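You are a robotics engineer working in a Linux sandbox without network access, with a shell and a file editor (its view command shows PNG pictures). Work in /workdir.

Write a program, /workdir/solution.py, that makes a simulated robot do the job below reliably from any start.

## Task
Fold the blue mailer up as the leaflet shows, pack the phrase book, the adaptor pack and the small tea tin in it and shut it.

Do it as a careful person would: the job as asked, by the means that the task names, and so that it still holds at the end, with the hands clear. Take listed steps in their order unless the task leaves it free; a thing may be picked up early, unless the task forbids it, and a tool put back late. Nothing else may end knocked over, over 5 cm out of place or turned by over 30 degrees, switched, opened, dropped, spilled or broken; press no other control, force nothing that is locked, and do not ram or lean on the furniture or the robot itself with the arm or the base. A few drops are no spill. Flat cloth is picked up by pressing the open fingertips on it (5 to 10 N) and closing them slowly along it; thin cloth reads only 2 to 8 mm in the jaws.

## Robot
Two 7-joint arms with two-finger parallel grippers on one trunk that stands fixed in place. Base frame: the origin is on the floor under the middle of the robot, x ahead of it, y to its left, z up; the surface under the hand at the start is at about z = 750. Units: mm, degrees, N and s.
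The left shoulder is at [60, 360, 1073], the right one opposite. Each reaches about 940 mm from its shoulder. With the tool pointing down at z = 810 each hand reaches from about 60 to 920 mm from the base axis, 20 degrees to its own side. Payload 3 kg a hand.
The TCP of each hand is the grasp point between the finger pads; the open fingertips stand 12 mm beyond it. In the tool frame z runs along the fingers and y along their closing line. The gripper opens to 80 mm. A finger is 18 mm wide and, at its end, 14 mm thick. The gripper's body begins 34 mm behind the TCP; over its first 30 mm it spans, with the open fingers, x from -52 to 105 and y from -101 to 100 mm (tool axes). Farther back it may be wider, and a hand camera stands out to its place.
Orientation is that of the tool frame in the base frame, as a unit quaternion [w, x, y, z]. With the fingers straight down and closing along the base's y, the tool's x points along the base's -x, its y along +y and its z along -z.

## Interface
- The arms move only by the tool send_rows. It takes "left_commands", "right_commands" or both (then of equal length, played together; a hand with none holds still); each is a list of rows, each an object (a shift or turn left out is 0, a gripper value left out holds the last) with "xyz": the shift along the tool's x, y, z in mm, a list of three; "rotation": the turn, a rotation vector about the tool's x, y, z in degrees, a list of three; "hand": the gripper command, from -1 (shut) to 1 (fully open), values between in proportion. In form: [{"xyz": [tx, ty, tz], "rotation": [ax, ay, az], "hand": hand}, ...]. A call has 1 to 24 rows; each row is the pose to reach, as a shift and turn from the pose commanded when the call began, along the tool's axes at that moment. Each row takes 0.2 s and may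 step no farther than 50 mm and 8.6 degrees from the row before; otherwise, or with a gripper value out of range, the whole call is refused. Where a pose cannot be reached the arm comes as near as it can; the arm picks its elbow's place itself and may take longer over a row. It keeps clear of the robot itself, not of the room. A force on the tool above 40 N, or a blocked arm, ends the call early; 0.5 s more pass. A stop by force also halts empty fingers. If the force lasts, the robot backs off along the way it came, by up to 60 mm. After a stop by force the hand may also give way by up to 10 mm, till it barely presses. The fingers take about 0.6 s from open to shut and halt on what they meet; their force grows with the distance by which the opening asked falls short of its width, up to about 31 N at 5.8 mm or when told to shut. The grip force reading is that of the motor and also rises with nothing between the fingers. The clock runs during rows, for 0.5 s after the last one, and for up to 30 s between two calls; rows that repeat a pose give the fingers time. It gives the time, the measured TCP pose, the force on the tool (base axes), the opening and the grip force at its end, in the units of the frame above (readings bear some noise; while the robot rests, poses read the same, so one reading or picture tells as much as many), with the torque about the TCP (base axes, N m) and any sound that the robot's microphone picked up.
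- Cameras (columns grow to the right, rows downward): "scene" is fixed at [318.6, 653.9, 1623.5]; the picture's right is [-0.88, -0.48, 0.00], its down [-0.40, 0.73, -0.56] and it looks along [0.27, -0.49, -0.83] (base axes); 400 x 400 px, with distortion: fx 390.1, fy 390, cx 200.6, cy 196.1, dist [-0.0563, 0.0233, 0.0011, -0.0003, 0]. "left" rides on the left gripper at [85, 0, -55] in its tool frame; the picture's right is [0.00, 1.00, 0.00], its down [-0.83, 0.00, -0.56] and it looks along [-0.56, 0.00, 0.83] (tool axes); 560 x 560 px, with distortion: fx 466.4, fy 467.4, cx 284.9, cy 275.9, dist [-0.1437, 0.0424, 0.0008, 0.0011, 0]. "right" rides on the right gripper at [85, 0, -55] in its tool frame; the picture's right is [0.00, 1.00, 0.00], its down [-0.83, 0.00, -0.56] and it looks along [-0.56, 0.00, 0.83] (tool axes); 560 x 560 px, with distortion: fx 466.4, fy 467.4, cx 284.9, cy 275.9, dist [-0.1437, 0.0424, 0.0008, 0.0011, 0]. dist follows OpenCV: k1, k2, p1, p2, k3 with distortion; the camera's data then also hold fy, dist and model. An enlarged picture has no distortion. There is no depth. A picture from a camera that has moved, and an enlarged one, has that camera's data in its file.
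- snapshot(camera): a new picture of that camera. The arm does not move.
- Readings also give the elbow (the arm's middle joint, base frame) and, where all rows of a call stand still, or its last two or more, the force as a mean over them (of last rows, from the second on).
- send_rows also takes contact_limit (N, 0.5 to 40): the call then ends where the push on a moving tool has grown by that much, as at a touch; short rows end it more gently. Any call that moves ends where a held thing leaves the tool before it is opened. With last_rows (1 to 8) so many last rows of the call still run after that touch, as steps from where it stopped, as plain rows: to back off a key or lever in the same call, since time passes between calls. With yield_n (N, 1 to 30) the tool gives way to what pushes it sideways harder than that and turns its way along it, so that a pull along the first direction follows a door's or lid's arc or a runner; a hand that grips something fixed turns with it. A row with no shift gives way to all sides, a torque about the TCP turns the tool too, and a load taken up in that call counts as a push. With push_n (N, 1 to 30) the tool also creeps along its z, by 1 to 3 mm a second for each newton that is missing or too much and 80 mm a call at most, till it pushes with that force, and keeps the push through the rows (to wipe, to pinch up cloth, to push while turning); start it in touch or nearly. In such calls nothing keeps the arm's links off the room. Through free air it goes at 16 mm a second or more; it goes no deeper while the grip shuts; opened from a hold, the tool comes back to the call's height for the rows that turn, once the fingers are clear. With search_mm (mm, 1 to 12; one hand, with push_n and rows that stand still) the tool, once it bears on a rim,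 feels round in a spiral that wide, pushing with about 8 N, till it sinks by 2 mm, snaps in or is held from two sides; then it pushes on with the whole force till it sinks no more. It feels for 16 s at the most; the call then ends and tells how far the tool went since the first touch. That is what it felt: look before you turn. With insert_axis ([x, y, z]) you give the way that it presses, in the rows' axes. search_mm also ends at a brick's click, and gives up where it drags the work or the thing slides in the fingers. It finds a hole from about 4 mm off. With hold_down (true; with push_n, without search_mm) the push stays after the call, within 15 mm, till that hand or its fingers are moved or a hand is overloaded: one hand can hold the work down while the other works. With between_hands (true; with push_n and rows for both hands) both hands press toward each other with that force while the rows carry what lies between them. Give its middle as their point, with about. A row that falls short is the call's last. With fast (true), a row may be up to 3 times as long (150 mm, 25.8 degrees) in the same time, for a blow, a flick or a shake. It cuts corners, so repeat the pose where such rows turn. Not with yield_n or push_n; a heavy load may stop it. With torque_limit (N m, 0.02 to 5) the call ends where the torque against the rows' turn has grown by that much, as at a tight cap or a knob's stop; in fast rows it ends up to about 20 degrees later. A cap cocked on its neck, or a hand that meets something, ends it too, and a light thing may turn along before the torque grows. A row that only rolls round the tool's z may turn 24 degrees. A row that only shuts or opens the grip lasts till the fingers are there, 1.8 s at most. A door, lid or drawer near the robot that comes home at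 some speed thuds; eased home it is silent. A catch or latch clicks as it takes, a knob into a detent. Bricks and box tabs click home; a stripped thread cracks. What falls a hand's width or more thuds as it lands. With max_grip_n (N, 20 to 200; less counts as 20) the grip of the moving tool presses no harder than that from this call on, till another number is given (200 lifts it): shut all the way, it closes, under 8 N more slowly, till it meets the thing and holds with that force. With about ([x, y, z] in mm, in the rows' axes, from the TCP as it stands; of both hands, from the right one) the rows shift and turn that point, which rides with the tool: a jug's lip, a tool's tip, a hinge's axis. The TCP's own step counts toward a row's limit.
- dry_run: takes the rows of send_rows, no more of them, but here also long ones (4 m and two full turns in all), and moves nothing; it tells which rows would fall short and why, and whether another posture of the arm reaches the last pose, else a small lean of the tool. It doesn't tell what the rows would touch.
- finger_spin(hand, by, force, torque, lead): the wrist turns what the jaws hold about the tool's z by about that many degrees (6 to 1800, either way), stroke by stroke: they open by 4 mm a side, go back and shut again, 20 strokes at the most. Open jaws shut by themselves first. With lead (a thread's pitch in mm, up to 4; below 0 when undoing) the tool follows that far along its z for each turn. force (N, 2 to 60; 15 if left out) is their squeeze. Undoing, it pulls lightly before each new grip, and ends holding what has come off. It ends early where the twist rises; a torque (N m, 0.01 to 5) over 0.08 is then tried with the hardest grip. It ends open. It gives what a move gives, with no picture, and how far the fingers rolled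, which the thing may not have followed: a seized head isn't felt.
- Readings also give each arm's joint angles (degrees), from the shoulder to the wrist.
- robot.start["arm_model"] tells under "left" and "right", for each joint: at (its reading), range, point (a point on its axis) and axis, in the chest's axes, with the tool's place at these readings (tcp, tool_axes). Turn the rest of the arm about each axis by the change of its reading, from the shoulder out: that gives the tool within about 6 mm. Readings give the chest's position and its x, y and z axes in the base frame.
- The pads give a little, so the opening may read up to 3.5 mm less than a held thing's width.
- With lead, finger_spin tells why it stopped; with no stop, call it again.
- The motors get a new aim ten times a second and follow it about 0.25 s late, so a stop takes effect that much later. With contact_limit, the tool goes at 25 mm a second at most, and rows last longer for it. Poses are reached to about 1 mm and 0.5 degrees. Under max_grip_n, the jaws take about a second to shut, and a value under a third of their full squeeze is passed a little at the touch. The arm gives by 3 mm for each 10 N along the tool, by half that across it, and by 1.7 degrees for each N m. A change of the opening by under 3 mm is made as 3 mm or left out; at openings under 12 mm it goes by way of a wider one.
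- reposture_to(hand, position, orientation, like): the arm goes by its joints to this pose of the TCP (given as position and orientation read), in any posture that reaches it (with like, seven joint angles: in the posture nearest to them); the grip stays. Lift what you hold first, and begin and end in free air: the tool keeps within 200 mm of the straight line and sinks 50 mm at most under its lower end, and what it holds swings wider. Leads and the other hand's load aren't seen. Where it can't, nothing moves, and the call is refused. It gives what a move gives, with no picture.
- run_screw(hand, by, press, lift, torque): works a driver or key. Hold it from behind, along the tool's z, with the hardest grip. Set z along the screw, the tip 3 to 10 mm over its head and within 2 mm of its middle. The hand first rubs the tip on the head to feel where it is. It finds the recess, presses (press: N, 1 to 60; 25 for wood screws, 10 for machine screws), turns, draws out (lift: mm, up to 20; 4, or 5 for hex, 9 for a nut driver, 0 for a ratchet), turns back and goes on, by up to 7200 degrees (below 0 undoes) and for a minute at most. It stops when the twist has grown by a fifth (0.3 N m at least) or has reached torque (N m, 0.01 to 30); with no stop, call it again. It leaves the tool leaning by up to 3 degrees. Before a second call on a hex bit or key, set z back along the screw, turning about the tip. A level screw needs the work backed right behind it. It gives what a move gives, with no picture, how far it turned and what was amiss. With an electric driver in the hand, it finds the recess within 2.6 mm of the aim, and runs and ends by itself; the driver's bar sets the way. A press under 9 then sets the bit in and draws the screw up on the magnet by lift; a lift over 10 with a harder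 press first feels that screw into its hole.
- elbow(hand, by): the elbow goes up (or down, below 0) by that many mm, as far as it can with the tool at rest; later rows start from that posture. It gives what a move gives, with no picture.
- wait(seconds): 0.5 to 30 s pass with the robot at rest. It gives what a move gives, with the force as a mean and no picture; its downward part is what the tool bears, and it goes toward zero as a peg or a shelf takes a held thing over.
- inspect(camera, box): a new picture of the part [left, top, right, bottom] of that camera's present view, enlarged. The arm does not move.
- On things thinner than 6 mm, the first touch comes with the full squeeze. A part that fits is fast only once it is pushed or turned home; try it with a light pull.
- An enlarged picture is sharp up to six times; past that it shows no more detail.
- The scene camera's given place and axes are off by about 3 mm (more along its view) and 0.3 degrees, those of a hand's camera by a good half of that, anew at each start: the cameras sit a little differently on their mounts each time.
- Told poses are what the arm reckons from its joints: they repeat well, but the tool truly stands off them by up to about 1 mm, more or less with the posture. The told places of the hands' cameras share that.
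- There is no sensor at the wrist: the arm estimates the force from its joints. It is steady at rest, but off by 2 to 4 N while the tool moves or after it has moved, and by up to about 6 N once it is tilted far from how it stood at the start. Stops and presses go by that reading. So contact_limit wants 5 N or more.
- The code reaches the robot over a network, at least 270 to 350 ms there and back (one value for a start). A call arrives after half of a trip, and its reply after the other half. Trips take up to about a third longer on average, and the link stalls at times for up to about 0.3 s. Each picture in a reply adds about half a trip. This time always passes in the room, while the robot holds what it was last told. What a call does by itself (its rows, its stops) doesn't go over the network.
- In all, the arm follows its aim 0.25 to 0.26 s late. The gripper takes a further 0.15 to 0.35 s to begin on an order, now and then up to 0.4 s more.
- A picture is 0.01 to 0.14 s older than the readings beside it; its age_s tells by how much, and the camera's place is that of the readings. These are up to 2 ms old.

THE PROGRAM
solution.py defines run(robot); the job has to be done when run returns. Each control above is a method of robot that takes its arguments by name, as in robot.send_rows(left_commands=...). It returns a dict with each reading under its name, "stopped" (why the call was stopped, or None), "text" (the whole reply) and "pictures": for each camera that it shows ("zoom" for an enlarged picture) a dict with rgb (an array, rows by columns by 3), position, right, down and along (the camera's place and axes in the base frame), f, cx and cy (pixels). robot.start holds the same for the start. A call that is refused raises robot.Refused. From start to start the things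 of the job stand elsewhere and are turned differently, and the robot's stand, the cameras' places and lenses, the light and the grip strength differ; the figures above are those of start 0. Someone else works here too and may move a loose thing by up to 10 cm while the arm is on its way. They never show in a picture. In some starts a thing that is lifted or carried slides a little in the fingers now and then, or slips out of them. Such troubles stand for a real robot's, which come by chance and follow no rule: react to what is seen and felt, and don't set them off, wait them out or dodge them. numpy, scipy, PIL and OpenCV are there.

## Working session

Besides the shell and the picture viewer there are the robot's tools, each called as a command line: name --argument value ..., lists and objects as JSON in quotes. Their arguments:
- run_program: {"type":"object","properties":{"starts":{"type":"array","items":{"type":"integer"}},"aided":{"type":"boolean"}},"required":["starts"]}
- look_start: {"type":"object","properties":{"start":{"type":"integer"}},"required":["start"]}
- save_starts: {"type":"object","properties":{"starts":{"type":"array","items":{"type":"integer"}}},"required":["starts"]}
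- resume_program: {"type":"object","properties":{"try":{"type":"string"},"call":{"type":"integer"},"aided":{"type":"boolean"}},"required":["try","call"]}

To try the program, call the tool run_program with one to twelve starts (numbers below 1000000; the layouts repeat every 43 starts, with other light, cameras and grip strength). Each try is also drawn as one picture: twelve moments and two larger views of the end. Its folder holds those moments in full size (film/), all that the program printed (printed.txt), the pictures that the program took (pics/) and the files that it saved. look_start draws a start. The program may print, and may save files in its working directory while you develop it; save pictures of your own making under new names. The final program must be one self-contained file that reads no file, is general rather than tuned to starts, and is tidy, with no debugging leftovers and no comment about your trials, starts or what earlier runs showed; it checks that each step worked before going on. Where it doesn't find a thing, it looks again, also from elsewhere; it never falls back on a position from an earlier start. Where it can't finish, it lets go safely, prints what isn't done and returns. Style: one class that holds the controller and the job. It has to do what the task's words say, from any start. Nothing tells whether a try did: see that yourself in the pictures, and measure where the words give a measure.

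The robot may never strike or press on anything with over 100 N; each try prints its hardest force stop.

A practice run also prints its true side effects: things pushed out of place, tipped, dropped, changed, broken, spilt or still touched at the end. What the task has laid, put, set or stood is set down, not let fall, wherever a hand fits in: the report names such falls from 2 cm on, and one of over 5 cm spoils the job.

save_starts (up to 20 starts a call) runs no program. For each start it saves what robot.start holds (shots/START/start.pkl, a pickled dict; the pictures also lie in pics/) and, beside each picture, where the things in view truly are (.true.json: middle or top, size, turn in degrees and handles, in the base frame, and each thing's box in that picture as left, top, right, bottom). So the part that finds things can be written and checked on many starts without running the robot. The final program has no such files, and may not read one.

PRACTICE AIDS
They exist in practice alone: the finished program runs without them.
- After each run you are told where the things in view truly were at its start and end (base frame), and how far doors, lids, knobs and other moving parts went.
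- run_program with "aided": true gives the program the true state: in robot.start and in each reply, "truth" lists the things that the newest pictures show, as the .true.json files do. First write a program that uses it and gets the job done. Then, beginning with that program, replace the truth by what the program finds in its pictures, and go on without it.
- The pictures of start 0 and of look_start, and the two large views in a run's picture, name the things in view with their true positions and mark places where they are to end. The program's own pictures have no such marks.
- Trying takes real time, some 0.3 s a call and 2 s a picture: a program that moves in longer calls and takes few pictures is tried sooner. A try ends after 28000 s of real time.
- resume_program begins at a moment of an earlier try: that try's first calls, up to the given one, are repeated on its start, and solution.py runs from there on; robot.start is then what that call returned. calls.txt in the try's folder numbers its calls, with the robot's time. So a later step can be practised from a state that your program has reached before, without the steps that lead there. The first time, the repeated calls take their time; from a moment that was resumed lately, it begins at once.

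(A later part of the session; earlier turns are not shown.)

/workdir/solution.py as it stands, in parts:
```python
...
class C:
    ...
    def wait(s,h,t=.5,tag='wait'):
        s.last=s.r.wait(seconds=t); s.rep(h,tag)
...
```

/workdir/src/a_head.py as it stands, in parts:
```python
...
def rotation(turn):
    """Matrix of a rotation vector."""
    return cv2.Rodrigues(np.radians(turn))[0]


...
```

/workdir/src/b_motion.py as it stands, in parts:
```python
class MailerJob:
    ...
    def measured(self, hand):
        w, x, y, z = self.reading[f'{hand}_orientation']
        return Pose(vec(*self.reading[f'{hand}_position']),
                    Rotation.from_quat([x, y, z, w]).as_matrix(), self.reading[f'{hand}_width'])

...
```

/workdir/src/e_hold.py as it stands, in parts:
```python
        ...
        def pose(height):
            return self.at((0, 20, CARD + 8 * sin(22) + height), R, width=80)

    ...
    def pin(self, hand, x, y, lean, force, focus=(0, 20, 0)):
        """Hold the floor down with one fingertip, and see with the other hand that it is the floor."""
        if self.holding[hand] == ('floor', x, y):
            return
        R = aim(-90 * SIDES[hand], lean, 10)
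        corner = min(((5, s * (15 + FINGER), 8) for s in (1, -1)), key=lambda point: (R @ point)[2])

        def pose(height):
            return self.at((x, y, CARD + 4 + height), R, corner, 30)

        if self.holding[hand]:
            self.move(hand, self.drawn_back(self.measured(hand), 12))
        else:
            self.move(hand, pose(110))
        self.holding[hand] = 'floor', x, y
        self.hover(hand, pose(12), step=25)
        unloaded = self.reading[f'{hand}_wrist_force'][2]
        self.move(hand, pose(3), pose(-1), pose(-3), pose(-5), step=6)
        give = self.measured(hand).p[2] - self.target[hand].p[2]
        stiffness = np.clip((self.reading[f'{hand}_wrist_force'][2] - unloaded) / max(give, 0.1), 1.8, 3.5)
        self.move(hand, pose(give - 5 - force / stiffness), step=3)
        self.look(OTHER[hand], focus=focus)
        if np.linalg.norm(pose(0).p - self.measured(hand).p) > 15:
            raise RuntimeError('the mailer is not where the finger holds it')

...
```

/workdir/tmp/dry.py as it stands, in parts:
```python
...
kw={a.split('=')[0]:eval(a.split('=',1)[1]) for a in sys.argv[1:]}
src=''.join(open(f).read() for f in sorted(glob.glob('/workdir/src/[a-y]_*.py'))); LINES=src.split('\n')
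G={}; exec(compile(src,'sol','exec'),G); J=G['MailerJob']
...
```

```bash
cd /workdir; python - <<'E'
import re
p='src/e_hold.py'; s=open(p).read()
s=s.replace("if np.linalg.norm(pose(0).p - self.measured(hand).p) > 15:","if np.linalg.norm((pose(0).p - self.measured(hand).p)[:2]) > 15:")
open(p,'w').write(s)
E
time python tmp/dry.py X=465 2>&1 | cut -c1-260 | head -70
```

```text
pin:636<lift_front:731 l.cam/l:3@3
lift_edge:726<lift_front:733 l.block/o.body:15@14
fold_front:753 ARM body/fing:24@3
fold_front:755 ARM body/fing:27@0
let_go:589<pin_for_back:760<lift_lid:766 l.cam/l:3@0 l.tip+/floor:-7@0 l.tip+/table:-14@0 l.tip-/floor:-6@0 l.tip-/table:-7@0
pull_back_wall:789 l.body/table:-0@3
pull_back_wall:790 l.body/table:-0@0 l.mid+/tf:-3@0 l.tip+/tf:-2@0 l.tip-/tf:-7@0
fold_back:816 ARM fing/body:29@21 l.tip+/o.block:16@21
let_go:589<fold_back:820 r.tip+/floor:-6@0 r.tip+/table:-15@0 r.tip-/floor:-8@0 r.tip-/table:-7@0
set_walls:832 l.block/l:-1@11
set_walls:834 ARM fing/fing:23@17
clamp:659<turn_round:684 r.mid-/fw:-3@0 r.tip-/fw:-3@0
clamp:659<clamp_against:850<fold_ear:855 r.mid-/fw:-3@0 r.tip-/fw:-3@0 r.up-/fw:-2@3
fold_ear:878 l.mid-/lfe:-3@9 l.tip-/lfe:-4@10
let_go:589<hold_back_wall:665<roll_side:900 r.mid-/fw:-2@0 r.tip-/fw:-2@0 r.up-/fw:-2@0
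hold_back_wall:675<roll_side:900 r.block/rlw:-10@5
hold_back_wall:676<roll_side:900 r.block/rlw:-10@0
hold_back_wall:677<roll_side:900 r.block/rlw:-7@0 r.mid-/rbe:-5@5 r.tip-/rbe:-6@3 r.up-/rbe:-8@5
roll_side:935 l.mid+/lfe:-5@0 l.tip+/lfe:-5@0 l.up+/lfe:-3@0
roll_side:936 l.mid+/lfe:-5@0 l.tip+/lfe:-5@0 l.up+/lfe:-3@0
roll_side:938 l.body/lfe:0@7 l.mid+/lfe:-5@5 l.tip+/lfe:-5@0 l.up+/lfe:-5@6
roll_side:939 l.body/lfe:3@0 l.mid+/lfe:-5@0 l.tip+/lfe:-5@0 l.up+/lfe:-5@0
let_go:589<clamp_against:848<fold_ear:855 r.block/rlw:-11@0 r.wrist/rlw:4@0
let_go:591<clamp_against:848<fold_ear:855 r.block/rlw:-11@0 r.wrist/rlw:4@0
let_go:592<clamp_against:848<fold_ear:855 r.block/rlw:-8@0
clamp:659<clamp_against:850<fold_ear:855 l.mid+/fw:-3@0 l.tip+/fw:-3@0 l.up+/fw:-2@0
fold_ear:878 r.block/l:3@23 r.block/rlw:3@23 r.body/fw:3@9 r.body/rfe:2@6
fold_ear:878 r.block/l:0@0 r.block/rlw:2@0
fold_ear:880 r.block/l:5@0 r.block/rlw:4@0
roll_side:935 r.mid-/rfe:-5@0 r.tip-/rfe:-5@0 r.up-/rfe:-2@0
roll_side:936 r.mid-/rfe:-5@0 r.tip-/rfe:-5@0 r.up-/rfe:-2@0
roll_side:938 r.body/rfe:1@7 r.mid-/rfe:-5@6 r.tip-/rfe:-5@0 r.up-/rfe:-5@4
roll_side:939 r.body/rfe:3@0 r.mid-/rfe:-5@2 r.tip-/rfe:-5@0 r.up-/rfe:-5@0
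roll_side:944 ARM fore/boss:24@1
look:513<roll_side:945 ARM fore/boss:22@1
roll_wing:970 ARM blade/boss:-11@19 r.block/tf:-0@19 r.body/l:3@19 r.body/tf:-6@19
roll_wing:972 ARM blade/boss:-1@0 r.block/tf:1@0 r.body/tf:3@0
let_go:589<clamp_for_lid:980<roll_wing:957 l.mid+/fw:-2@0 l.tip+/fw:-2@0 l.up+/fw:-2@0
look:513<clamp_for_lid:981<roll_wing:957 ARM blade/boss:22@4
clamp:651<clamp_for_lid:982<roll_wing:957 ARM blade/boss:28@0
clamp:659<clamp_for_lid:982<roll_wing:957 r.mid-/fw:-2@2 r.tip-/fw:-2@2 r.up-/fw:-2@2
roll_wing:970 ARM boss/j7:-1@17 ARM fore/blade:-21@19 l.block/tf:-1@19 l.body/l:3@19 l.body/tf:-6@19
roll_wing:972 ARM boss/j7:-7@0 l.block/tf:1@0 l.body/tf:3@0
roll_tuck:999 ARM blade/boss:11@23 ARM boss/j7:-38@13 ARM boss/l6:-27@14 lJ6:0@16 lREACH:-114@23
roll_tuck:1001 ARM blade/boss:12@0 lJ6:0@0 lREACH:-112@0
roll_tuck:1003 ARM blade/boss:20@0 lJ6:0@0 lREACH:-107@0
roll_tuck:1004 ARM boss/boss:21@1 lJ4:0@1 lJ6:0@0 lREACH:-96@0
look:513<roll_tuck:1005 lJ4:0@0 lREACH:-12@0
let_go:589<set_wings:1018 r.mid-/fw:-2@0 r.tip-/fw:-2@0 r.up-/fw:-2@0
set_wings:1037 lJ7:0@17 lREACH:-21@17
set_wings:1039 lJ7:1@0
shut:1074 ARM blade/body:-56@9 ARM blade/j7:-61@10 ARM blade/l6:-54@12
shut:1077 ARM blade/l6:-53@0
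shut:1079 ARM blade/j7:-39@2 ARM blade/l6:-48@0
shut:1079 ARM blade/j7:-3@0 ARM boss/body:26@4
shut:1079 r.tip+/fw:-3@9
shut:1080 r.tip+/fw:-4@0
The mailer is folded, packed and shut.
time 644 calls 249
real	0m56.910s
user	0m47.774s
sys	0m0.198s
```

```bash
cd /workdir; sed -n 57,200p tmp/st.py; cat runs/067_start18/printed.txt | cut -c1-220 | tail -40
```

```text
def clamp(c,g,x,b=80,lean=None):
    """pinch the front wall at x, stand it at b, bear down"""
    c.truth(); f=c.Q['fw']; s=np.sign(x); c.expect(skip='fw')
    def P(a,r=48,dz=0): return c.at(x,-56.5-r*cos(a),1.45+r*sin(a)+dz,c.M@rx(90-a)@c.M.T@c.tool(90-90*s,lean or (25 if s>0 else 28)),(0,0,0))
    c.go(g,P(f,130),w=30); c.up(g); c.go(g,P(f),step=20); c.grip(g,0,'clamp',max_grip_n=200)
    c.cl=lambda dz=0:P(b,48,dz); c.go(g,c.cl(),step=3); c.expect(fw=b)
def turn(c,g,X,Y,yaw):
    o0=c.o.copy(); y0=np.degrees(np.arctan2(c.M[1,0],c.M[0,0])); way=[]
    for f in (1-np.cos(np.linspace(0,np.pi,25)[1:]))/2:
        c.o=o0+(A(X,Y,750)-o0)*f; c.M=rz(y0+(yaw-y0)*f); way.append(c.cl(-.5))
    if c.dry: c.T.clear(); sk=c.skip; c.skip=list(c.Q)+'floor tf l bw fw'.split()+[a+b for a in 'lr' for b in 'fe be ow wt iw lw'.split()]
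    c.go(g,*way,tag='turn')
    if c.dry: c.skip=sk
    c.go(g,c.cl(-4),step=2,tag='bear')
    if not c.dry: c.last=c.r.elbow(hand=g,by=250); print(c.last['left_elbow'],c.last['right_elbow'])
def ear(c,h,s,k,top=141):
    c.truth(); nm='lr'[s>0]+'fb'[k>0]+'e'; b=c.Q['bw' if k>0 else 'fw']; c.expect(skip='fw')
    ur=A(0,k*cos(b),sin(b)); n=A(0,-k*sin(b),cos(b)); X=A(s,0,0)
    def P(e,d=(0,0,0)):
        R=c.tool(-90+s*np.interp(e,(0,100),(90,0)),np.interp(e,(0,40,100),(28,22,12)),s*np.interp(e,(0,40,90),(4,0,-13))) if k>0 else c.tool(-90,0,-s*13)
        ue=X*cos(e)+n*sin(e); ne=n*cos(e)-X*sin(e); v=(c.M.T@R).T@ne
        w=np.interp(e,(0,70),(60,22)) if k>0 else 0
        p=A(s*90,k*56.5,1.45)+28*ur+(np.interp(e,(0,60),(42,38)) if k>0 else 38)*ue-ne*(1.45+np.abs(v)@A(8,7.25 if k>0 else 14.5,4))+A(*d)
        return c.at(*p,R,(0,-s*(w/2+7.25) if k>0 else 0,8),w)
    e0=-14
    if k>0: c.go(h,P(e0,(s*70,-30,90)),P(e0,(s*45,0,20)),tag='near')
    else: c.go(h,P(e0,(0,0,90)))
    c.go(h,P(e0),step=20,tag='by'); c.expect(skip='fw '+nm)
    c.go(h,*[P(e) for e in np.linspace(e0,top,17)[1:]],tag=nm); c.wait(h,6,''); c.expect(**{nm:86})
    c.go(h,*[P(e) for e in np.linspace(top,70,6)[1:]],P(70,(0,-10,50)),P(70,(s*20,-20,90)),tag='rel'); c.expect(skip='fw')
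def side1(c,h,s):
    c.truth(); R=c.tool(-90,0,-s*1.5); F=(0,s*14.5,12); n='lr'[s>0]; c.expect(skip='fw '+n+'iw')
    c.go(h,c.at(s*225,0,70,R,F),c.at(s*225,0,15,R,F),w=0); c.go(h,c.at(s*223,0,.6,R,F),step=4); d=4
    c.go(h,c.at(s*(215-d),0,.6,R,F),step=3,tag='push')
    def arc(p):
        b=min(p*.4,8); v=59*D(b)+7*D(b+p/2)+56*D(b+p); v*=1-d/np.linalg.norm(v)
        return c.at(s*(93+v[0]),0,.6+v[1],R,F)
    c.go(h,*[arc(p) for p in np.linspace(0,30,9)[1:]],tag='p30'); c.go(h,*[arc(p) for p in np.linspace(30,70,9)[1:]],tag='p70'); c.wait(h,1,'')
    c.go(h,arc(55),arc(40),arc(25),c.at(s*240,0,45,R,F),tag='off'); c.expect(**{n+'wt':10,n+'iw':10})
def side2(c,h,s):
    c.truth(); n='lr'[s>0]; q=lambda k:c.Q.get(n+k,0); c.expect(skip='fw '+' '.join(n+k for k in ('ow','wt','iw')))
    def I(v,t,w): return c.at(s*v[0],-5,v[1],c.tool(-90,0,-s*t),(0,s*(w/2+14.5),12),w)
    def O(v,t,w): return c.at(s*v[0],-5,v[1],c.tool(-90,0,-s*t),(0,-s*w/2,12),w)
    def P(b,p,t,w,r=44):
        K=A(93,1.45)+59*D(b)+7*D(b+p/2); v=K+56*D(b+p)+1.45*D(b+p-90)-(56-r)*D(max(b+p,90-t)); v[1]=max(v[1],3+(29+w)*sin(t))
        return I(v,t,w)
    b0,p0=q('ow'),q('wt')+q('iw'); a=P(b0,p0,15,0)
    c.go(h,(a[0]+c.M@A(s*14,0,15),a[1],0),(a[0]+c.M@A(s*14,0,0),a[1],0),a,step=10,tag='under')
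    c.go(h,*[P(b,np.interp(b,(b0,40),(p0,45)),15,0) for b in np.linspace(b0,50,8)[1:]],tag='o50')
    c.go(h,*[P(b,45,15,w) for b,w in zip(np.linspace(50,90,7)[1:],(0,10,20,30,40,50))],tag='o90')
    c.go(h,*[P(90,p,15,w,36) for p,w in ((50,56),(56,62),(64,62),(72,62),(80,62),(85,62))],tag='p85')
    c.go(h,*[O((x,z),15,w) for x,z,w in ((122,49,57),(117,48,52),(112,48,47),(107,48,42),(102,48,38),(99,48,34))],tag='in')
    c.go(h,O((96,42),15,32),step=3,tag='over')
    c.go(h,O((95,30),10,30),O((95,21),5,26),step=5,tag='down')
    R=c.tool(-90); V=lambda z:c.at(s*89.7,-5,z,R)
    c.go(h,O((95,21),0,18),V(21),step=5,tag='close'); c.grip(h,0,'pinch',n=3,max_grip_n=200); c.grip(h,0,max_grip_n=20)
    c.go(h,V(9),step=1.5,tag='click'); c.go(h,V(20),step=3); c.grip(h,24,max_grip_n=200); c.go(h,V(72)); c.grip(h,0)
    c.go(h,V(62),V(53),step=2,tag='seat'); c.go(h,V(100),tag='done'); c.expect(skip='fw',**{n+'ow':90,n+'wt':90,n+'iw':90})
def park(c,h):
    p,R,w=c.P[h]; sg=1 if h=='left' else -1
    c.go(h,(A(p[0],p[1],max(p[2],900)),R),(A(400,c.o[1]+sg*360,930),DOWN))
def unclamp(c,g):
    c.go(g,c.cl(0),step=3); c.grip(g,26,'unclamp'); p,R,w=c.P[g]; c.go(g,(p-70*R[:,2],R)); c.expect(skip='')
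def backhold(c,g,s,N=6):
    c.truth(); b=c.Q['bw']; c.expect(skip='lr'[s>0]+'be')
    P=lambda a,t,d=(0,0,0),w=None: c.at(*(A(s*128,56.5+30*cos(a),1.45+30*sin(a))+d),c.M@rx(-t)@c.M.T@c.tool(90-90*s,25),(0,0,0),w)
    t=min(90-b,15)
    c.go(g,P(b,0,(s*60,-60,110),50),P(b,0,(s*45,-12,20)),tag='near'); c.go(g,P(b,0,(0,-12,0)),P(b,t,w=20),step=20,tag='fork'); c.grip(g,0,'pinch',max_grip_n=200)
    c.cl=lambda dz=0:P(90,0,(0,0,dz)); c.expect(bw=90); c.go(g,P((b+90)/2,t/2,(0,0,-1)),c.cl(-2),step=3,tag='up'); c.go(g,c.cl(-N),step=2,tag='bear')
def squeeze(c,top=148):
    c.truth(); F=(-8.5,0,11); c.expect(skip='tf l llw rlw')
    def P(k,b,d=(0,0)):
        v=A(56.5,1.45)+46*D(b)+1.45*D(b-90)+d; return c.at(0,k*v[0],v[1],c.tool(90*k,35),F,0)
    c.go('right',P(-1,70,(30,70)),P(-1,70,(15,0))); c.go('left',P(1,60,(30,0)),step=20)
    two=lambda bs,tag:(c.expect(fw=bs[-1],bw=bs[-1],l=min(0,97-bs[-1])),c.go2([P(1,b) for b in bs],[P(-1,b) for b in bs],tag))
    two([68,75,82,90,98,106,114,120],'s120'); two([125,130,134,138],'s138'); two(np.linspace(138,top,5)[1:],'s%d'%top); c.wait('left',8)
    c.expect(bw=83,fw=85,l=-14)
    bs=(135,120,105,95,85,70); c.go2([P(1,b) for b in bs],[P(-1,b) for b in bs],'rel')
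def frame(c,p,z,x,pt=(0,0,0),w=None):
    return c.at(*p,c.M@np.column_stack([x,np.cross(z,x),z]),pt,w)
V=lambda a:A(0,cos(a),sin(a))
HINGE=A(0,56.5,60.4)
def wing(c,h,s,top=112):
    c.truth(); a=90+c.Q['l']; nm='lr'[s>0]+'lw'; c.expect(skip='fw '+nm); u=V(a); X=A(s,0,0); L=25
    def P(e,back=0,w=None):
        ue=X*cos(e)+V(a+90)*sin(e); z=-(u*cos(L)+ue*sin(L))
        return frame(c,HINGE+82*X+80*u+34*ue-back*z,z,ue*cos(L)-u*sin(L),w=w)
    c.go(h,P(0,70),w=40); c.go(h,P(0),step=20,tag='fork'); c.grip(h,0,'pinch',max_grip_n=200)
    for e0,e1 in ((0,60),(60,90),(90,top)): c.go(h,*[P(e) for e in np.linspace(e0,e1,9)[1:]],tag='w%d'%e1)
    c.wait(h,5,''); c.go(h,*[P(e) for e in np.linspace(top,70,7)[1:]],tag='ret'); c.grip(h,20); c.go(h,P(70,70),tag='out'); c.expect(skip='fw',**{nm:68})
def tuck(c,h,x=-35):
    c.truth(); a0=90+c.Q['l']; t0=c.Q['tf']; c.expect(skip='fw tf l')
    def P(a,t,back=0): return frame(c,HINGE+A(x,0,0)+109.5*V(a)+(48+back)*V(a+t),-V(a+t),A(np.sign(x),0,0))
    c.go(h,P(a0,t0+20,60),w=50); c.go(h,P(a0,t0+8,20),P(a0,t0),step=20,tag='fork'); c.grip(h,0,'pinch',max_grip_n=200)
    way=np.array([(a0,t0),(60,50),(40,95),(22,123)])
    for p,q in zip(way,way[1:]): c.expect(l=q[0]-90,tf=q[1]); c.go(h,*[P(*v) for v in np.linspace(p,q,9)[1:]],tag='t%d'%q[1])
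    c.wait(h,5,''); c.expect(l=-15,tf=72); c.go(h,*[P(*v) for v in np.linspace(way[-1],(75,72),12)[1:]],tag='ret'); c.wait(h,2,''); c.grip(h,20); c.go(h,P(75,72,50),tag='out')
def pack(c,name,x,z,tilt,h='right'):
    t=c.T[name]; wd=t['size'][0]; p=A(*t['centre'][:2],t['foot_top_z'][0]+16); az=(t['yaw']+90-150)%180+150; R=rz(az)@np.diag([1.,-1,-1])
    c.go(h,(p+A(0,0,120),R),(p+A(0,0,25),R),w=wd+20); c.go(h,(p,R),step=6); c.grip(h,0,'grip',max_grip_n=20)
    R2=c.tool(-90,0,tilt); P=lambda dz:c.at(x,-4,z+dz+wd/2*abs(sin(tilt)),R2,(0,0,16))
    c.go(h,(p+A(0,0,30),R),(p+A(0,0,90),R),c.at(200,-20,95,c.tool(-90),(0,0,16)),c.at(x,-10,85,c.tool(-90),(0,0,16)),P(55),tag='over')
    c.go(h,P(12),step=10); c.go(h,P(.5),step=3,tag='set'); c.grip(h,wd+8,'open'); p,R,w=P(0); c.go(h,(p-R[:,2]*75,R),step=15,tag='out'); c.go(h,c.at(200,-20,110,c.tool(-90)))
def wedge(c,apex,a,m,n,half,lam,r,w,clear,flip=-1):
    b=m*cos(half)+n*sin(half); k=n*cos(half)-m*sin(half); z=b*sin(lam)-a*cos(lam)
    return frame(c,apex+m*r-n*(1.45+clear)+k*w/2,z,flip*(a*sin(lam)+b*cos(lam)),(0,0,12),w)
def side(c,s,a,r,w,clear=0,dz=0): return wedge(c,HINGE+A(s*82,0,dz)+68*V(a),V(a),A(-s,0,0),V(a+90),17,72,r,w,clear)
def capture(c,end=134):
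    c.truth(); a0=90+c.Q['l']; c.expect(skip='llw rlw')
    for h,s in (('left',-1),('right',1)):
        p,R,w=side(c,s,a0,-45,40,6); c.go(h,(p+c.M@A(s*40,-20,110),c.tool(90-90*s,30),40),(p+c.M@A(s*20,0,50),R),(p,R),tag='side'); c.post()
    two=lambda L,tag,**k:c.go2([side(c,-1,*v) for v in L],[side(c,1,*v) for v in L],tag,**k)
    two([(a0,r,40,6) for r in np.linspace(-40,28,12)],'in')
    two([(a0,28,w,k) for w,k in ((36,4),(32,2),(28,1),(24,0),(20,0),(20,0))],'fold')
    c.go2(*[[side(c,s,a0,28,20)[:2]+(0,)]*3 for s in (-1,1)],'pinch',max_grip_n=200)
    if c.dry:
        for h in c.P: c.grip(h,20)
    for p,q in ((a0,95),(95,115),(115,end)):
        c.expect(skip='llw rlw l tf'); c.go2(*[[side(c,s,a,28,20,0,-2)[:2] for a in np.linspace(p,q,7)[1:]] for s in (-1,1)],'a%d'%q)
    c.expect(l=end-90,skip='llw rlw'); c.post()
def leave(c,h,s,a):
    c.go(h,*[side(c,s,a,28,w,k) for w,k in ((24,1),(28,2),(30,3))],side(c,s,a,10,32,4),side(c,s,a,-40,32,6),step=10,tag='leave')
    p,R,w=c.P[h]; c.go(h,(p+c.M@A(s*20,0,50),R),(p+c.M@A(s*50,0,130),c.tool(90-90*s,30)))
def shut(c,a0=134,x=0):
    h='right'; leave(c,h,1,a0); c.expect(rlw=88,skip='llw tf')
    def P(a,r,w,k=0,half=25,d=(0,0,0)):
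        p,R,w=wedge(c,HINGE+A(x,0,0)+109.5*V(a)+d,A(1,0,0),-V(a),V(a+90),half,80,r,w,k,1); return p,R,w
    c.go(h,P(a0,-30,45,5,d=(20,-10,50)),P(a0,-30,45,5),tag='front'); c.post()
    c.go(h,*[P(a0,r,45,k) for r,k in zip(np.linspace(-25,28,8),(5,5,5,5,4,3,2,1))],tag='in')
    c.go(h,*[P(a0,28,w) for w in (41,37,33,29,25,25)],tag='fold')
    leave(c,'left',-1,a0); c.expect(skip='llw rlw tf l')
    for p,q in ((a0,150),(150,163)): c.go(h,*[P(a,28,25) for a in np.linspace(p,q,6)[1:]],tag='a%d'%q)
    c.post(); c.go(h,*[P(163,28,w,0,f) for w,f in zip(np.linspace(25,42,8)[1:],np.linspace(25,65,8)[1:])],tag='free')
    c.go(h,*[P(a,28,42,0,65+(a-163)*.8) for a in (166,169,172,175,178)],tag='a178')
    for a in (181,184,187): c.go(h,P(a,28,42,0,78),tag='a%d'%a)
    p,R,w=c.P[h]; c.go(h,(p+A(0,0,60),R),tag='up')
+2 see r e 0,0,0 r 0,0,0 F 1,0,2 w79.9 g0 | 0,0,1 -87 0 bw=89 fw=89 l=-16 tf=-14
102,368,1397 35,-8,-21,162,58,28,-126 83,-381,1398 50,-14,-22,157,-9,36,35
+7 clamp l e 0,2,1 r 0,-0,0 F 2,-0,0 w2.9 g32 | -1,2,2 -87 0 bw=89 fw=89 l=-16
+9 bear l e 0,2,4 r 0,-0,0 F 2,-2,10 w2.9 g32 | -1,2,2 -87 0 bw=89 fw=89 l=-16
+11 fork r e 0,2,-1 r -0,0,0 F 2,1,-0 w39.8 g0 oF 3,-1,11 | 0,0,2 -87 0 bw=89 fw=89 l=-16 tf=-14
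+12 pinch r e 0,1,-0 r 0,0,0 F 1,1,-0 w2.7 g32 oF 2,-1,10 | 0,0,2 -87 0 bw=89 fw=89 l=-15 tf=-14
+13 w60 r e 0,2,1 r 0,0,0 F 2,3,-1 w2.7 g32 oF 2,0,9 | 0,0,2 -87 0 fw=89 l=-16 rlw=60 tf=-14
+14 w90 r e 0,1,1 r 0,-0,0 F 2,1,-1 w2.7 g32 oF 1,0,10 | 0,1,2 -87 0 fw=89 l=-16 rlw=90 tf=-14
+15 w112 r e 0,1,0 r 0,-0,0 F 2,1,1 w2.7 g32 oF 1,1,10 | 0,0,2 -87 0 fw=89 l=-16 rlw=112 tf=-15
+16  r e 0,1,0 r 0,0,0 F 1,1,1 w2.7 g32 oF 1,0,9 | 0,0,2 -87 0 fw=89 l=-16 rlw=112 tf=-15
+17 ret r e -0,1,0 r 1,0,0 F 1,3,1 w2.7 g32 oF 1,-0,9 | 0,1,2 -87 0 fw=89 l=-16 rlw=70 tf=-15
+19 out r e 1,0,-0 r -0,-0,0 F 2,1,-0 w19.7 g0 oF 1,1,9 | 0,1,2 -87 0 bw=90 fw=89 l=-16 rlw=65 tf=-15
188,302,1368 36,11,-20,155,85,30,-151 156,-206,1344 70,20,-27,114,16,38,11
+22 unclamp l e 0,1,1 r 0,-0,0 F 1,1,0 w25.8 g0 | -1,1,1 -87 0 bw=90 fw=89 l=-16
64,374,1399 -22,-13,-8,157,-2,36,-27 152,-175,1326 70,25,-15,118,27,30,-60
+28 clamp r e 0,1,0 r -0,0,0 F 2,-0,1 w2.7 g32 oF 2,-0,3 | 0,0,2 -87 0 bw=90 fw=89 rlw=65
+30 bear r e 0,1,4 r -0,0,0 F 3,-2,9 w2.9 g32 oF 2,-0,3 | 0,0,1 -87 0 bw=90 fw=89 rlw=64
+31 see l e 0,0,0 r 0,-0,0 F 2,-0,3 w25.8 g0 oF 3,-2,9 | 0,0,2 -87 0 bw=90 fw=89 l=-16 rlw=64
+33 fork l e -0,1,1 r 0,-0,0 F 2,1,1 w40.0 g0 oF 2,-2,10 | 0,1,2 -87 0 bw=90 fw=90 l=-16 tf=-15
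+34 pinch l e -0,1,1 r 0,-0,0 F 2,1,0 w2.7 g32 oF 2,-2,9 | 0,1,2 -87 0 bw=90 fw=90 l=-17 tf=-15
+35 w60 l e -0,2,1 r 0,-0,0 F -0,3,1 w2.7 g32 oF 1,-1,8 | 0,1,2 -87 0 bw=90 fw=89 llw=60 l=-16 tf=-15
+36 w90 l e -1,1,2 r 0,-0,0 F -0,-1,4 w2.7 g32 oF 2,-1,7 | 0,1,2 -87 0 bw=90 fw=89 llw=90 l=-16 tf=-15
+37 w112 l e -1,2,1 r 0,-0,-0 F -1,-1,5 w2.7 g32 oF 1,-1,6 | 0,1,1 -87 0 bw=90 fw=89 llw=112 l=-17 tf=-15
+38  l e -1,2,1 r 0,-0,-0 F -1,-0,4 w2.7 g32 oF 2,-2,9 | 0,1,2 -86 0 bw=90 fw=89 llw=112 l=-16 tf=-15
+39 ret l e 0,1,1 r 0,-0,0 F 1,0,3 w2.7 g32 oF 3,-1,8 | 0,1,2 -87 0 bw=90 fw=89 llw=70 l=-17 tf=-15
+41 out l e -1,1,1 r -0,-0,0 F 0,-0,3 w19.7 g0 oF 2,-1,8 | 0,1,2 -87 0 bw=90 fw=89 llw=64 rlw=64 tf=-15
88,358,1398 8,-10,-1,150,13,32,-19 175,-139,1284 66,35,-10,116,34,22,-66
+42 see l e -1,1,1 r -0,-0,0 F 0,-0,3 w19.7 g0 oF 2,-1,8 | 0,1,2 -87 0 bw=90 fw=89 llw=64 l=-17 rlw=64
+44 fork l e -0,1,1 r -0,-0,0 F 3,1,1 w49.8 g0 oF 1,-1,7 | 0,0,2 -87 0 bw=90 fw=90 llw=64 l=-16 rlw=64
+45 pinch l e -0,1,1 r -0,-0,0 F 3,2,2 w2.4 g32 oF 4,-2,9 | 0,0,2 -87 0 bw=90 fw=89 llw=64 l=-17 rlw=64
+46 t50 l e -0,1,3 r 0,-0,0 F 0,-1,9 w2.4 g32 oF 1,1,7 | 0,0,1 -87 0 bw=88 fw=89 llw=64 l=-26 rlw=64
+47 t95 l e 0,-0,3 r -0,-0,-0 F 1,-1,10 w2.4 g32 oF 1,1,7 | 0,1,1 -87 0 bw=87 fw=89 llw=64 l=-46 rlw=64
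+48 t123 l e -0,-0,2 r -0,-0,-0 F 2,-2,6 w2.4 g32 oF 2,-1,8 | 0,0,1 -87 0 bw=88 fw=89 llw=64 l=-65 rlw=64
+49  l e -0,1,2 r -0,-0,0 F 2,-3,5 w2.4 g32 oF 0,0,7 | 0,0,1 -87 0 bw=87 fw=89 llw=64 l=-64 rlw=64
+50 ret l e -1,2,1 r -0,-0,0 F 1,-1,4 w2.4 g31 oF -0,0,6 | 0,0,2 -86 1 bw=90 fw=90 llw=64 l=-20 rlw=64
+51  l e -0,1,1 r -0,-0,0 F 2,-2,3 w2.4 g32 oF -0,-1,5 | -0,-1,2 -86 1 bw=90 fw=90 llw=64 l=-20 rlw=64
+53 out l e -1,1,0 r -0,-0,0 F 1,-2,3 w20.2 g0 oF 1,-1,5 | 0,0,2 -87 1 bw=90 fw=90 llw=64 l=-29 rlw=64
54,363,1400 17,-16,-1,158,-137,24,60 176,-139,1284 66,35,-10,116,34,22,-66
+54 see l e -1,1,0 r -0,-0,0 F 1,-2,3 w20.2 g0 oF 1,-1,5 | 0,0,2 -87 1 bw=90 fw=90 llw=64 l=-29 tf=71
+56 unclamp r e -0,1,-0 r -0,0,0 F 1,0,0 w25.8 g0 oF 1,-3,3 | -0,-1,1 -87 0 bw=90 fw=90 llw=64 l=-30 tf=71
```

```bash
cd /workdir; cat > src/z_dev.py <<'E'


# ---------------------------------------------------------------------- development only
import pickle, sys, time, copy
SHORT = {'front': 'fw', 'back': 'bw', 'lid': 'l', 'tuck': 'tf', **{f'{h} {a}': h[0] + b for h in SIDES for a, b in (
    ('front ear', 'fe'), ('back ear', 'be'), ('wall', 'ow'), ('top', 'wt'), ('inner', 'iw'), ('wing', 'lw'))}}
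LONG = {v: k for k, v in SHORT.items()}
RESUME = None
UNTIL = None
HOOK = None


class Spy:
    def __init__(s, robot):
        s.r, s.start, s.Refused, s.n, s.T, s.job, s.pics = robot, robot.start, robot.Refused, 0, {}, None, {}
        s.f = open('dev.txt', 'w'); s.t = 0; s.now = {}; s.track = []

    def log(s, *a):
        print(*a, file=s.f, flush=True)

    def truth(s, r):
        s.now = {}
        for t in r.get('truth') or []:
            n = t['name']
            if n == 'blue mailer': s.now.update(x=t['centre'][0], y=t['centre'][1], yaw=t['yaw'], z=t['centre'][2] - 751, tilt=t['tilt'])
            elif 'now' in t and n.startswith('blue mailer '): s.now[LONG[''.join(w[0] for w in n.split()[2:])]] = t['now']
            elif n in ('phrase book', 'adaptor pack', 'small tea tin', 'gift tray'): s.now[n] = t
        s.T.update(s.now)

    def __getattr__(s, k):
        def call(**kw):
            f, chain = sys._getframe(1), []
            while f and f.f_code.co_name not in ('ensure', 'run'):
                if f.f_code.co_name not in ('move', 'move_both', 'hover', '<lambda>', '<listcomp>'):
                    chain.append(f'{f.f_code.co_name}:{f.f_lineno}')
                f = f.f_back
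            s.n += 1
            try:
                r = getattr(s.r, k)(**kw)
            except s.Refused as e:
                s.log(s.n, 'REFUSED', '<'.join(chain[:2]), e); raise
            s.truth(r); j = s.job
            if k == 'snapshot':
                s.pics[kw['camera']] = dict(pic=r['pictures'][kw['camera']], reading={a: b for a, b in j.reading.items() if a not in ('pictures', 'truth')}, truth=dict(s.T), n=s.n)
                pickle.dump({**s.pics[kw['camera']], 'hand': kw['camera'], 'state': dict(j.state), 'unsure': set(j.unsure), 'chain': chain, 'doubt': j.mount_doubt}, open(f'pic{s.n:03d}.pkl', 'wb'))
                return r
            s.t = r['time_s']; M = rotation(Z * j.state['yaw']); g = lambda v: ','.join('%.0f' % x for x in v); out = []
            for h in SIDES:
                rows = kw.get(h + '_commands'); F = M.T @ vec(*r[h + '_wrist_force'])
                if rows:
                    e = vec(*r[h + '_position']) - (j.target[h].p + j.target[h].R @ vec(*rows[-1]['xyz']))
                    out.append(f"{h[0].upper()}{len(rows)} e{g(M.T @ e)} F{g(F)} w{r[h + '_width']:.1f} g{r[h + '_grasp_force']:.0f}")
                elif np.linalg.norm(F) > 4: out.append(f'{h[0]}F{g(F)}')
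            T = s.now
            tr = ''
            if 'x' in T: tr = g([*(M.T @ vec(T['x'] - j.state['x'], T['y'] - j.state['y'], T['z'])), (T['yaw'] - j.state['yaw'] + 180) % 360 - 180, T['tilt']])
            tr += ' ' + ' '.join(f'{SHORT[a]}={T[a]:.0f}' for a in JOINTS if abs(T.get(a, 0)) > 1.5 and not (a.split()[0] in j.locked and not a.endswith('wing')))
            extra = [l[:160] for l in r['text'].split('\n') if 'heard' in l or 'short by' in l]
            s.log(s.n, f'{s.t:.0f}s', '<'.join(chain[:2]), k if k != 'send_rows' else '', *out, '|', tr, *extra, *(['STOP', r['stopped'][:150]] if r['stopped'] else []))
            s.track.append(dict(n=s.n, chain=chain, T=dict(s.T), state=dict(j.state), reading={a: b for a, b in r.items() if a not in ('pictures', 'truth', 'text')}))
            return r
        return call


class Dev(MailerJob):
    KEEP = ('state', 'unsure', 'mount_doubt', 'holding', 'locked', 'work_x', 'troubled', 'target', 'packed')

    def __init__(s, robot):
        spy = Spy(robot); super().__init__(spy); spy.job = s; s.marks = {}; spy.truth(robot.start)
        if RESUME:
            for k, v in RESUME['vars'].items():
                if k == 'target': v = {h: Pose(np.array(p[0]), np.array(p[1]), p[2]) for h, p in v.items()}
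                setattr(s, k, v)
            spy.n = RESUME['n']; spy.T.update(RESUME['T'])
            if 'left_position' not in s.reading: s.reading = robot.wait(seconds=0.5); spy.n += 1

    def fit(s, views, start, *a, **k):
        t0 = time.process_time(); state, share = super().fit(views, start, *a, **k); T = s.robot.T
        if 'x' in T:
            d = rotation(Z * T['yaw']).T @ vec(state['x'] - T['x'], state['y'] - T['y'], 0)
            err = '%.1f,%.1f,%.1f ' % (d[0], d[1], (state['yaw'] - T['yaw'] + 180) % 360 - 180)
            err += ' '.join(f'{SHORT[a]}={state[a]:.0f}/{T.get(a, np.nan):.0f}' for a in JOINTS if a in s.unsure or abs(state[a] - T.get(a, state[a])) > 2.5)
        else: err = '%.0f,%.0f,%.0f ' % (state['x'], state['y'], state['yaw']) + ' '.join(f'{SHORT[a]}={state[a]:.0f}' for a in JOINTS if abs(state[a]) > 1)
        s.robot.log(f'   FIT {s.robot.n} {"".join(v.hand[0] for v in views)} share {share:.2f} {err} ({time.process_time() - t0:.1f}s)')
        return state, share

    def goals(s):
        skip = RESUME and RESUME['goal']
        for goal in super().goals():
            if skip and goal[0] != skip: continue
            skip = None
            if goal[0] == UNTIL: s.save(goal[0]); raise SystemExit
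            def step(goal=goal):
                s.save(goal[0]); s.robot.log('##', goal[0], 'after call', s.robot.n, *(','.join('%.0f' % v for v in s.reading[h + '_joint angles']) for h in SIDES)); goal[2]()
            yield (goal[0], goal[1], step, *goal[3:])

    def save(s, goal):
        v = {k: copy.deepcopy(getattr(s, k)) for k in s.KEEP if hasattr(s, k)}
        v['target'] = {h: (p.p.tolist(), p.R.tolist(), p.width) for h, p in v['target'].items()}
        s.marks[s.robot.n] = dict(goal=goal, n=s.robot.n, vars=v, T=dict(s.robot.T))
        pickle.dump(s.marks, open('marks.pkl', 'wb'))


def run(robot):
    job = Dev(robot)
    try:
        HOOK(job) if HOOK else job.run()
    except SystemExit:
        pass
    finally:
        pickle.dump(job.robot.track, open('track.pkl', 'wb'))
        print('calls', job.robot.n, 'time', job.robot.t)
E
cat > tmp/mk.py <<'E'
"""mk.py [final] [from=RUN:call|RUN:goal-substring] [until=goal] [hook=file] -> solution.py"""
import sys,glob,pickle,numpy as np
np.set_printoptions(legacy='1.25') if np.__version__[0]=='2' else None
kw=dict((a.split('=',1)+[''])[:2] for a in sys.argv[1:])
src=''.join(open(f).read() for f in sorted(glob.glob('/workdir/src/[a-y]_*.py')))
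if 'final' not in kw:
    dev=open('/workdir/src/z_dev.py').read()
    if 'from' in kw:
        run,key=kw['from'].split(':'); d=glob.glob(f'/workdir/runs/{int(run):03d}_*')[0]; M=pickle.load(open(d+'/marks.pkl','rb'))
        m=M[int(key)] if key.isdigit() else next(v for v in M.values() if key in v['goal'])
        if 'goal' in kw: m['goal']=kw['goal']
        dev=dev.replace('RESUME = None',f'RESUME = pickle.loads({pickle.dumps(m)!r})'); print('resume',d.split('/')[-1],'call',m['n'],m['goal'])
    if 'until' in kw: dev=dev.replace('UNTIL = None',f'UNTIL = {kw["until"]!r}')
    if 'hook' in kw: dev=dev.replace('HOOK = None',open(kw['hook']).read())
    src+=dev
open('/workdir/solution.py','w').write(src); compile(src,'s','exec')
E
python tmp/mk.py until="lift the front wall"; head -5 runs/071_start18/calls.txt | cut -c1-200
```

```text
1 1.7 s send_rows
2 2.0 s snapshot
3 6.0 s send_rows
4 7.7 s send_rows
5 11.7 s send_rows
```

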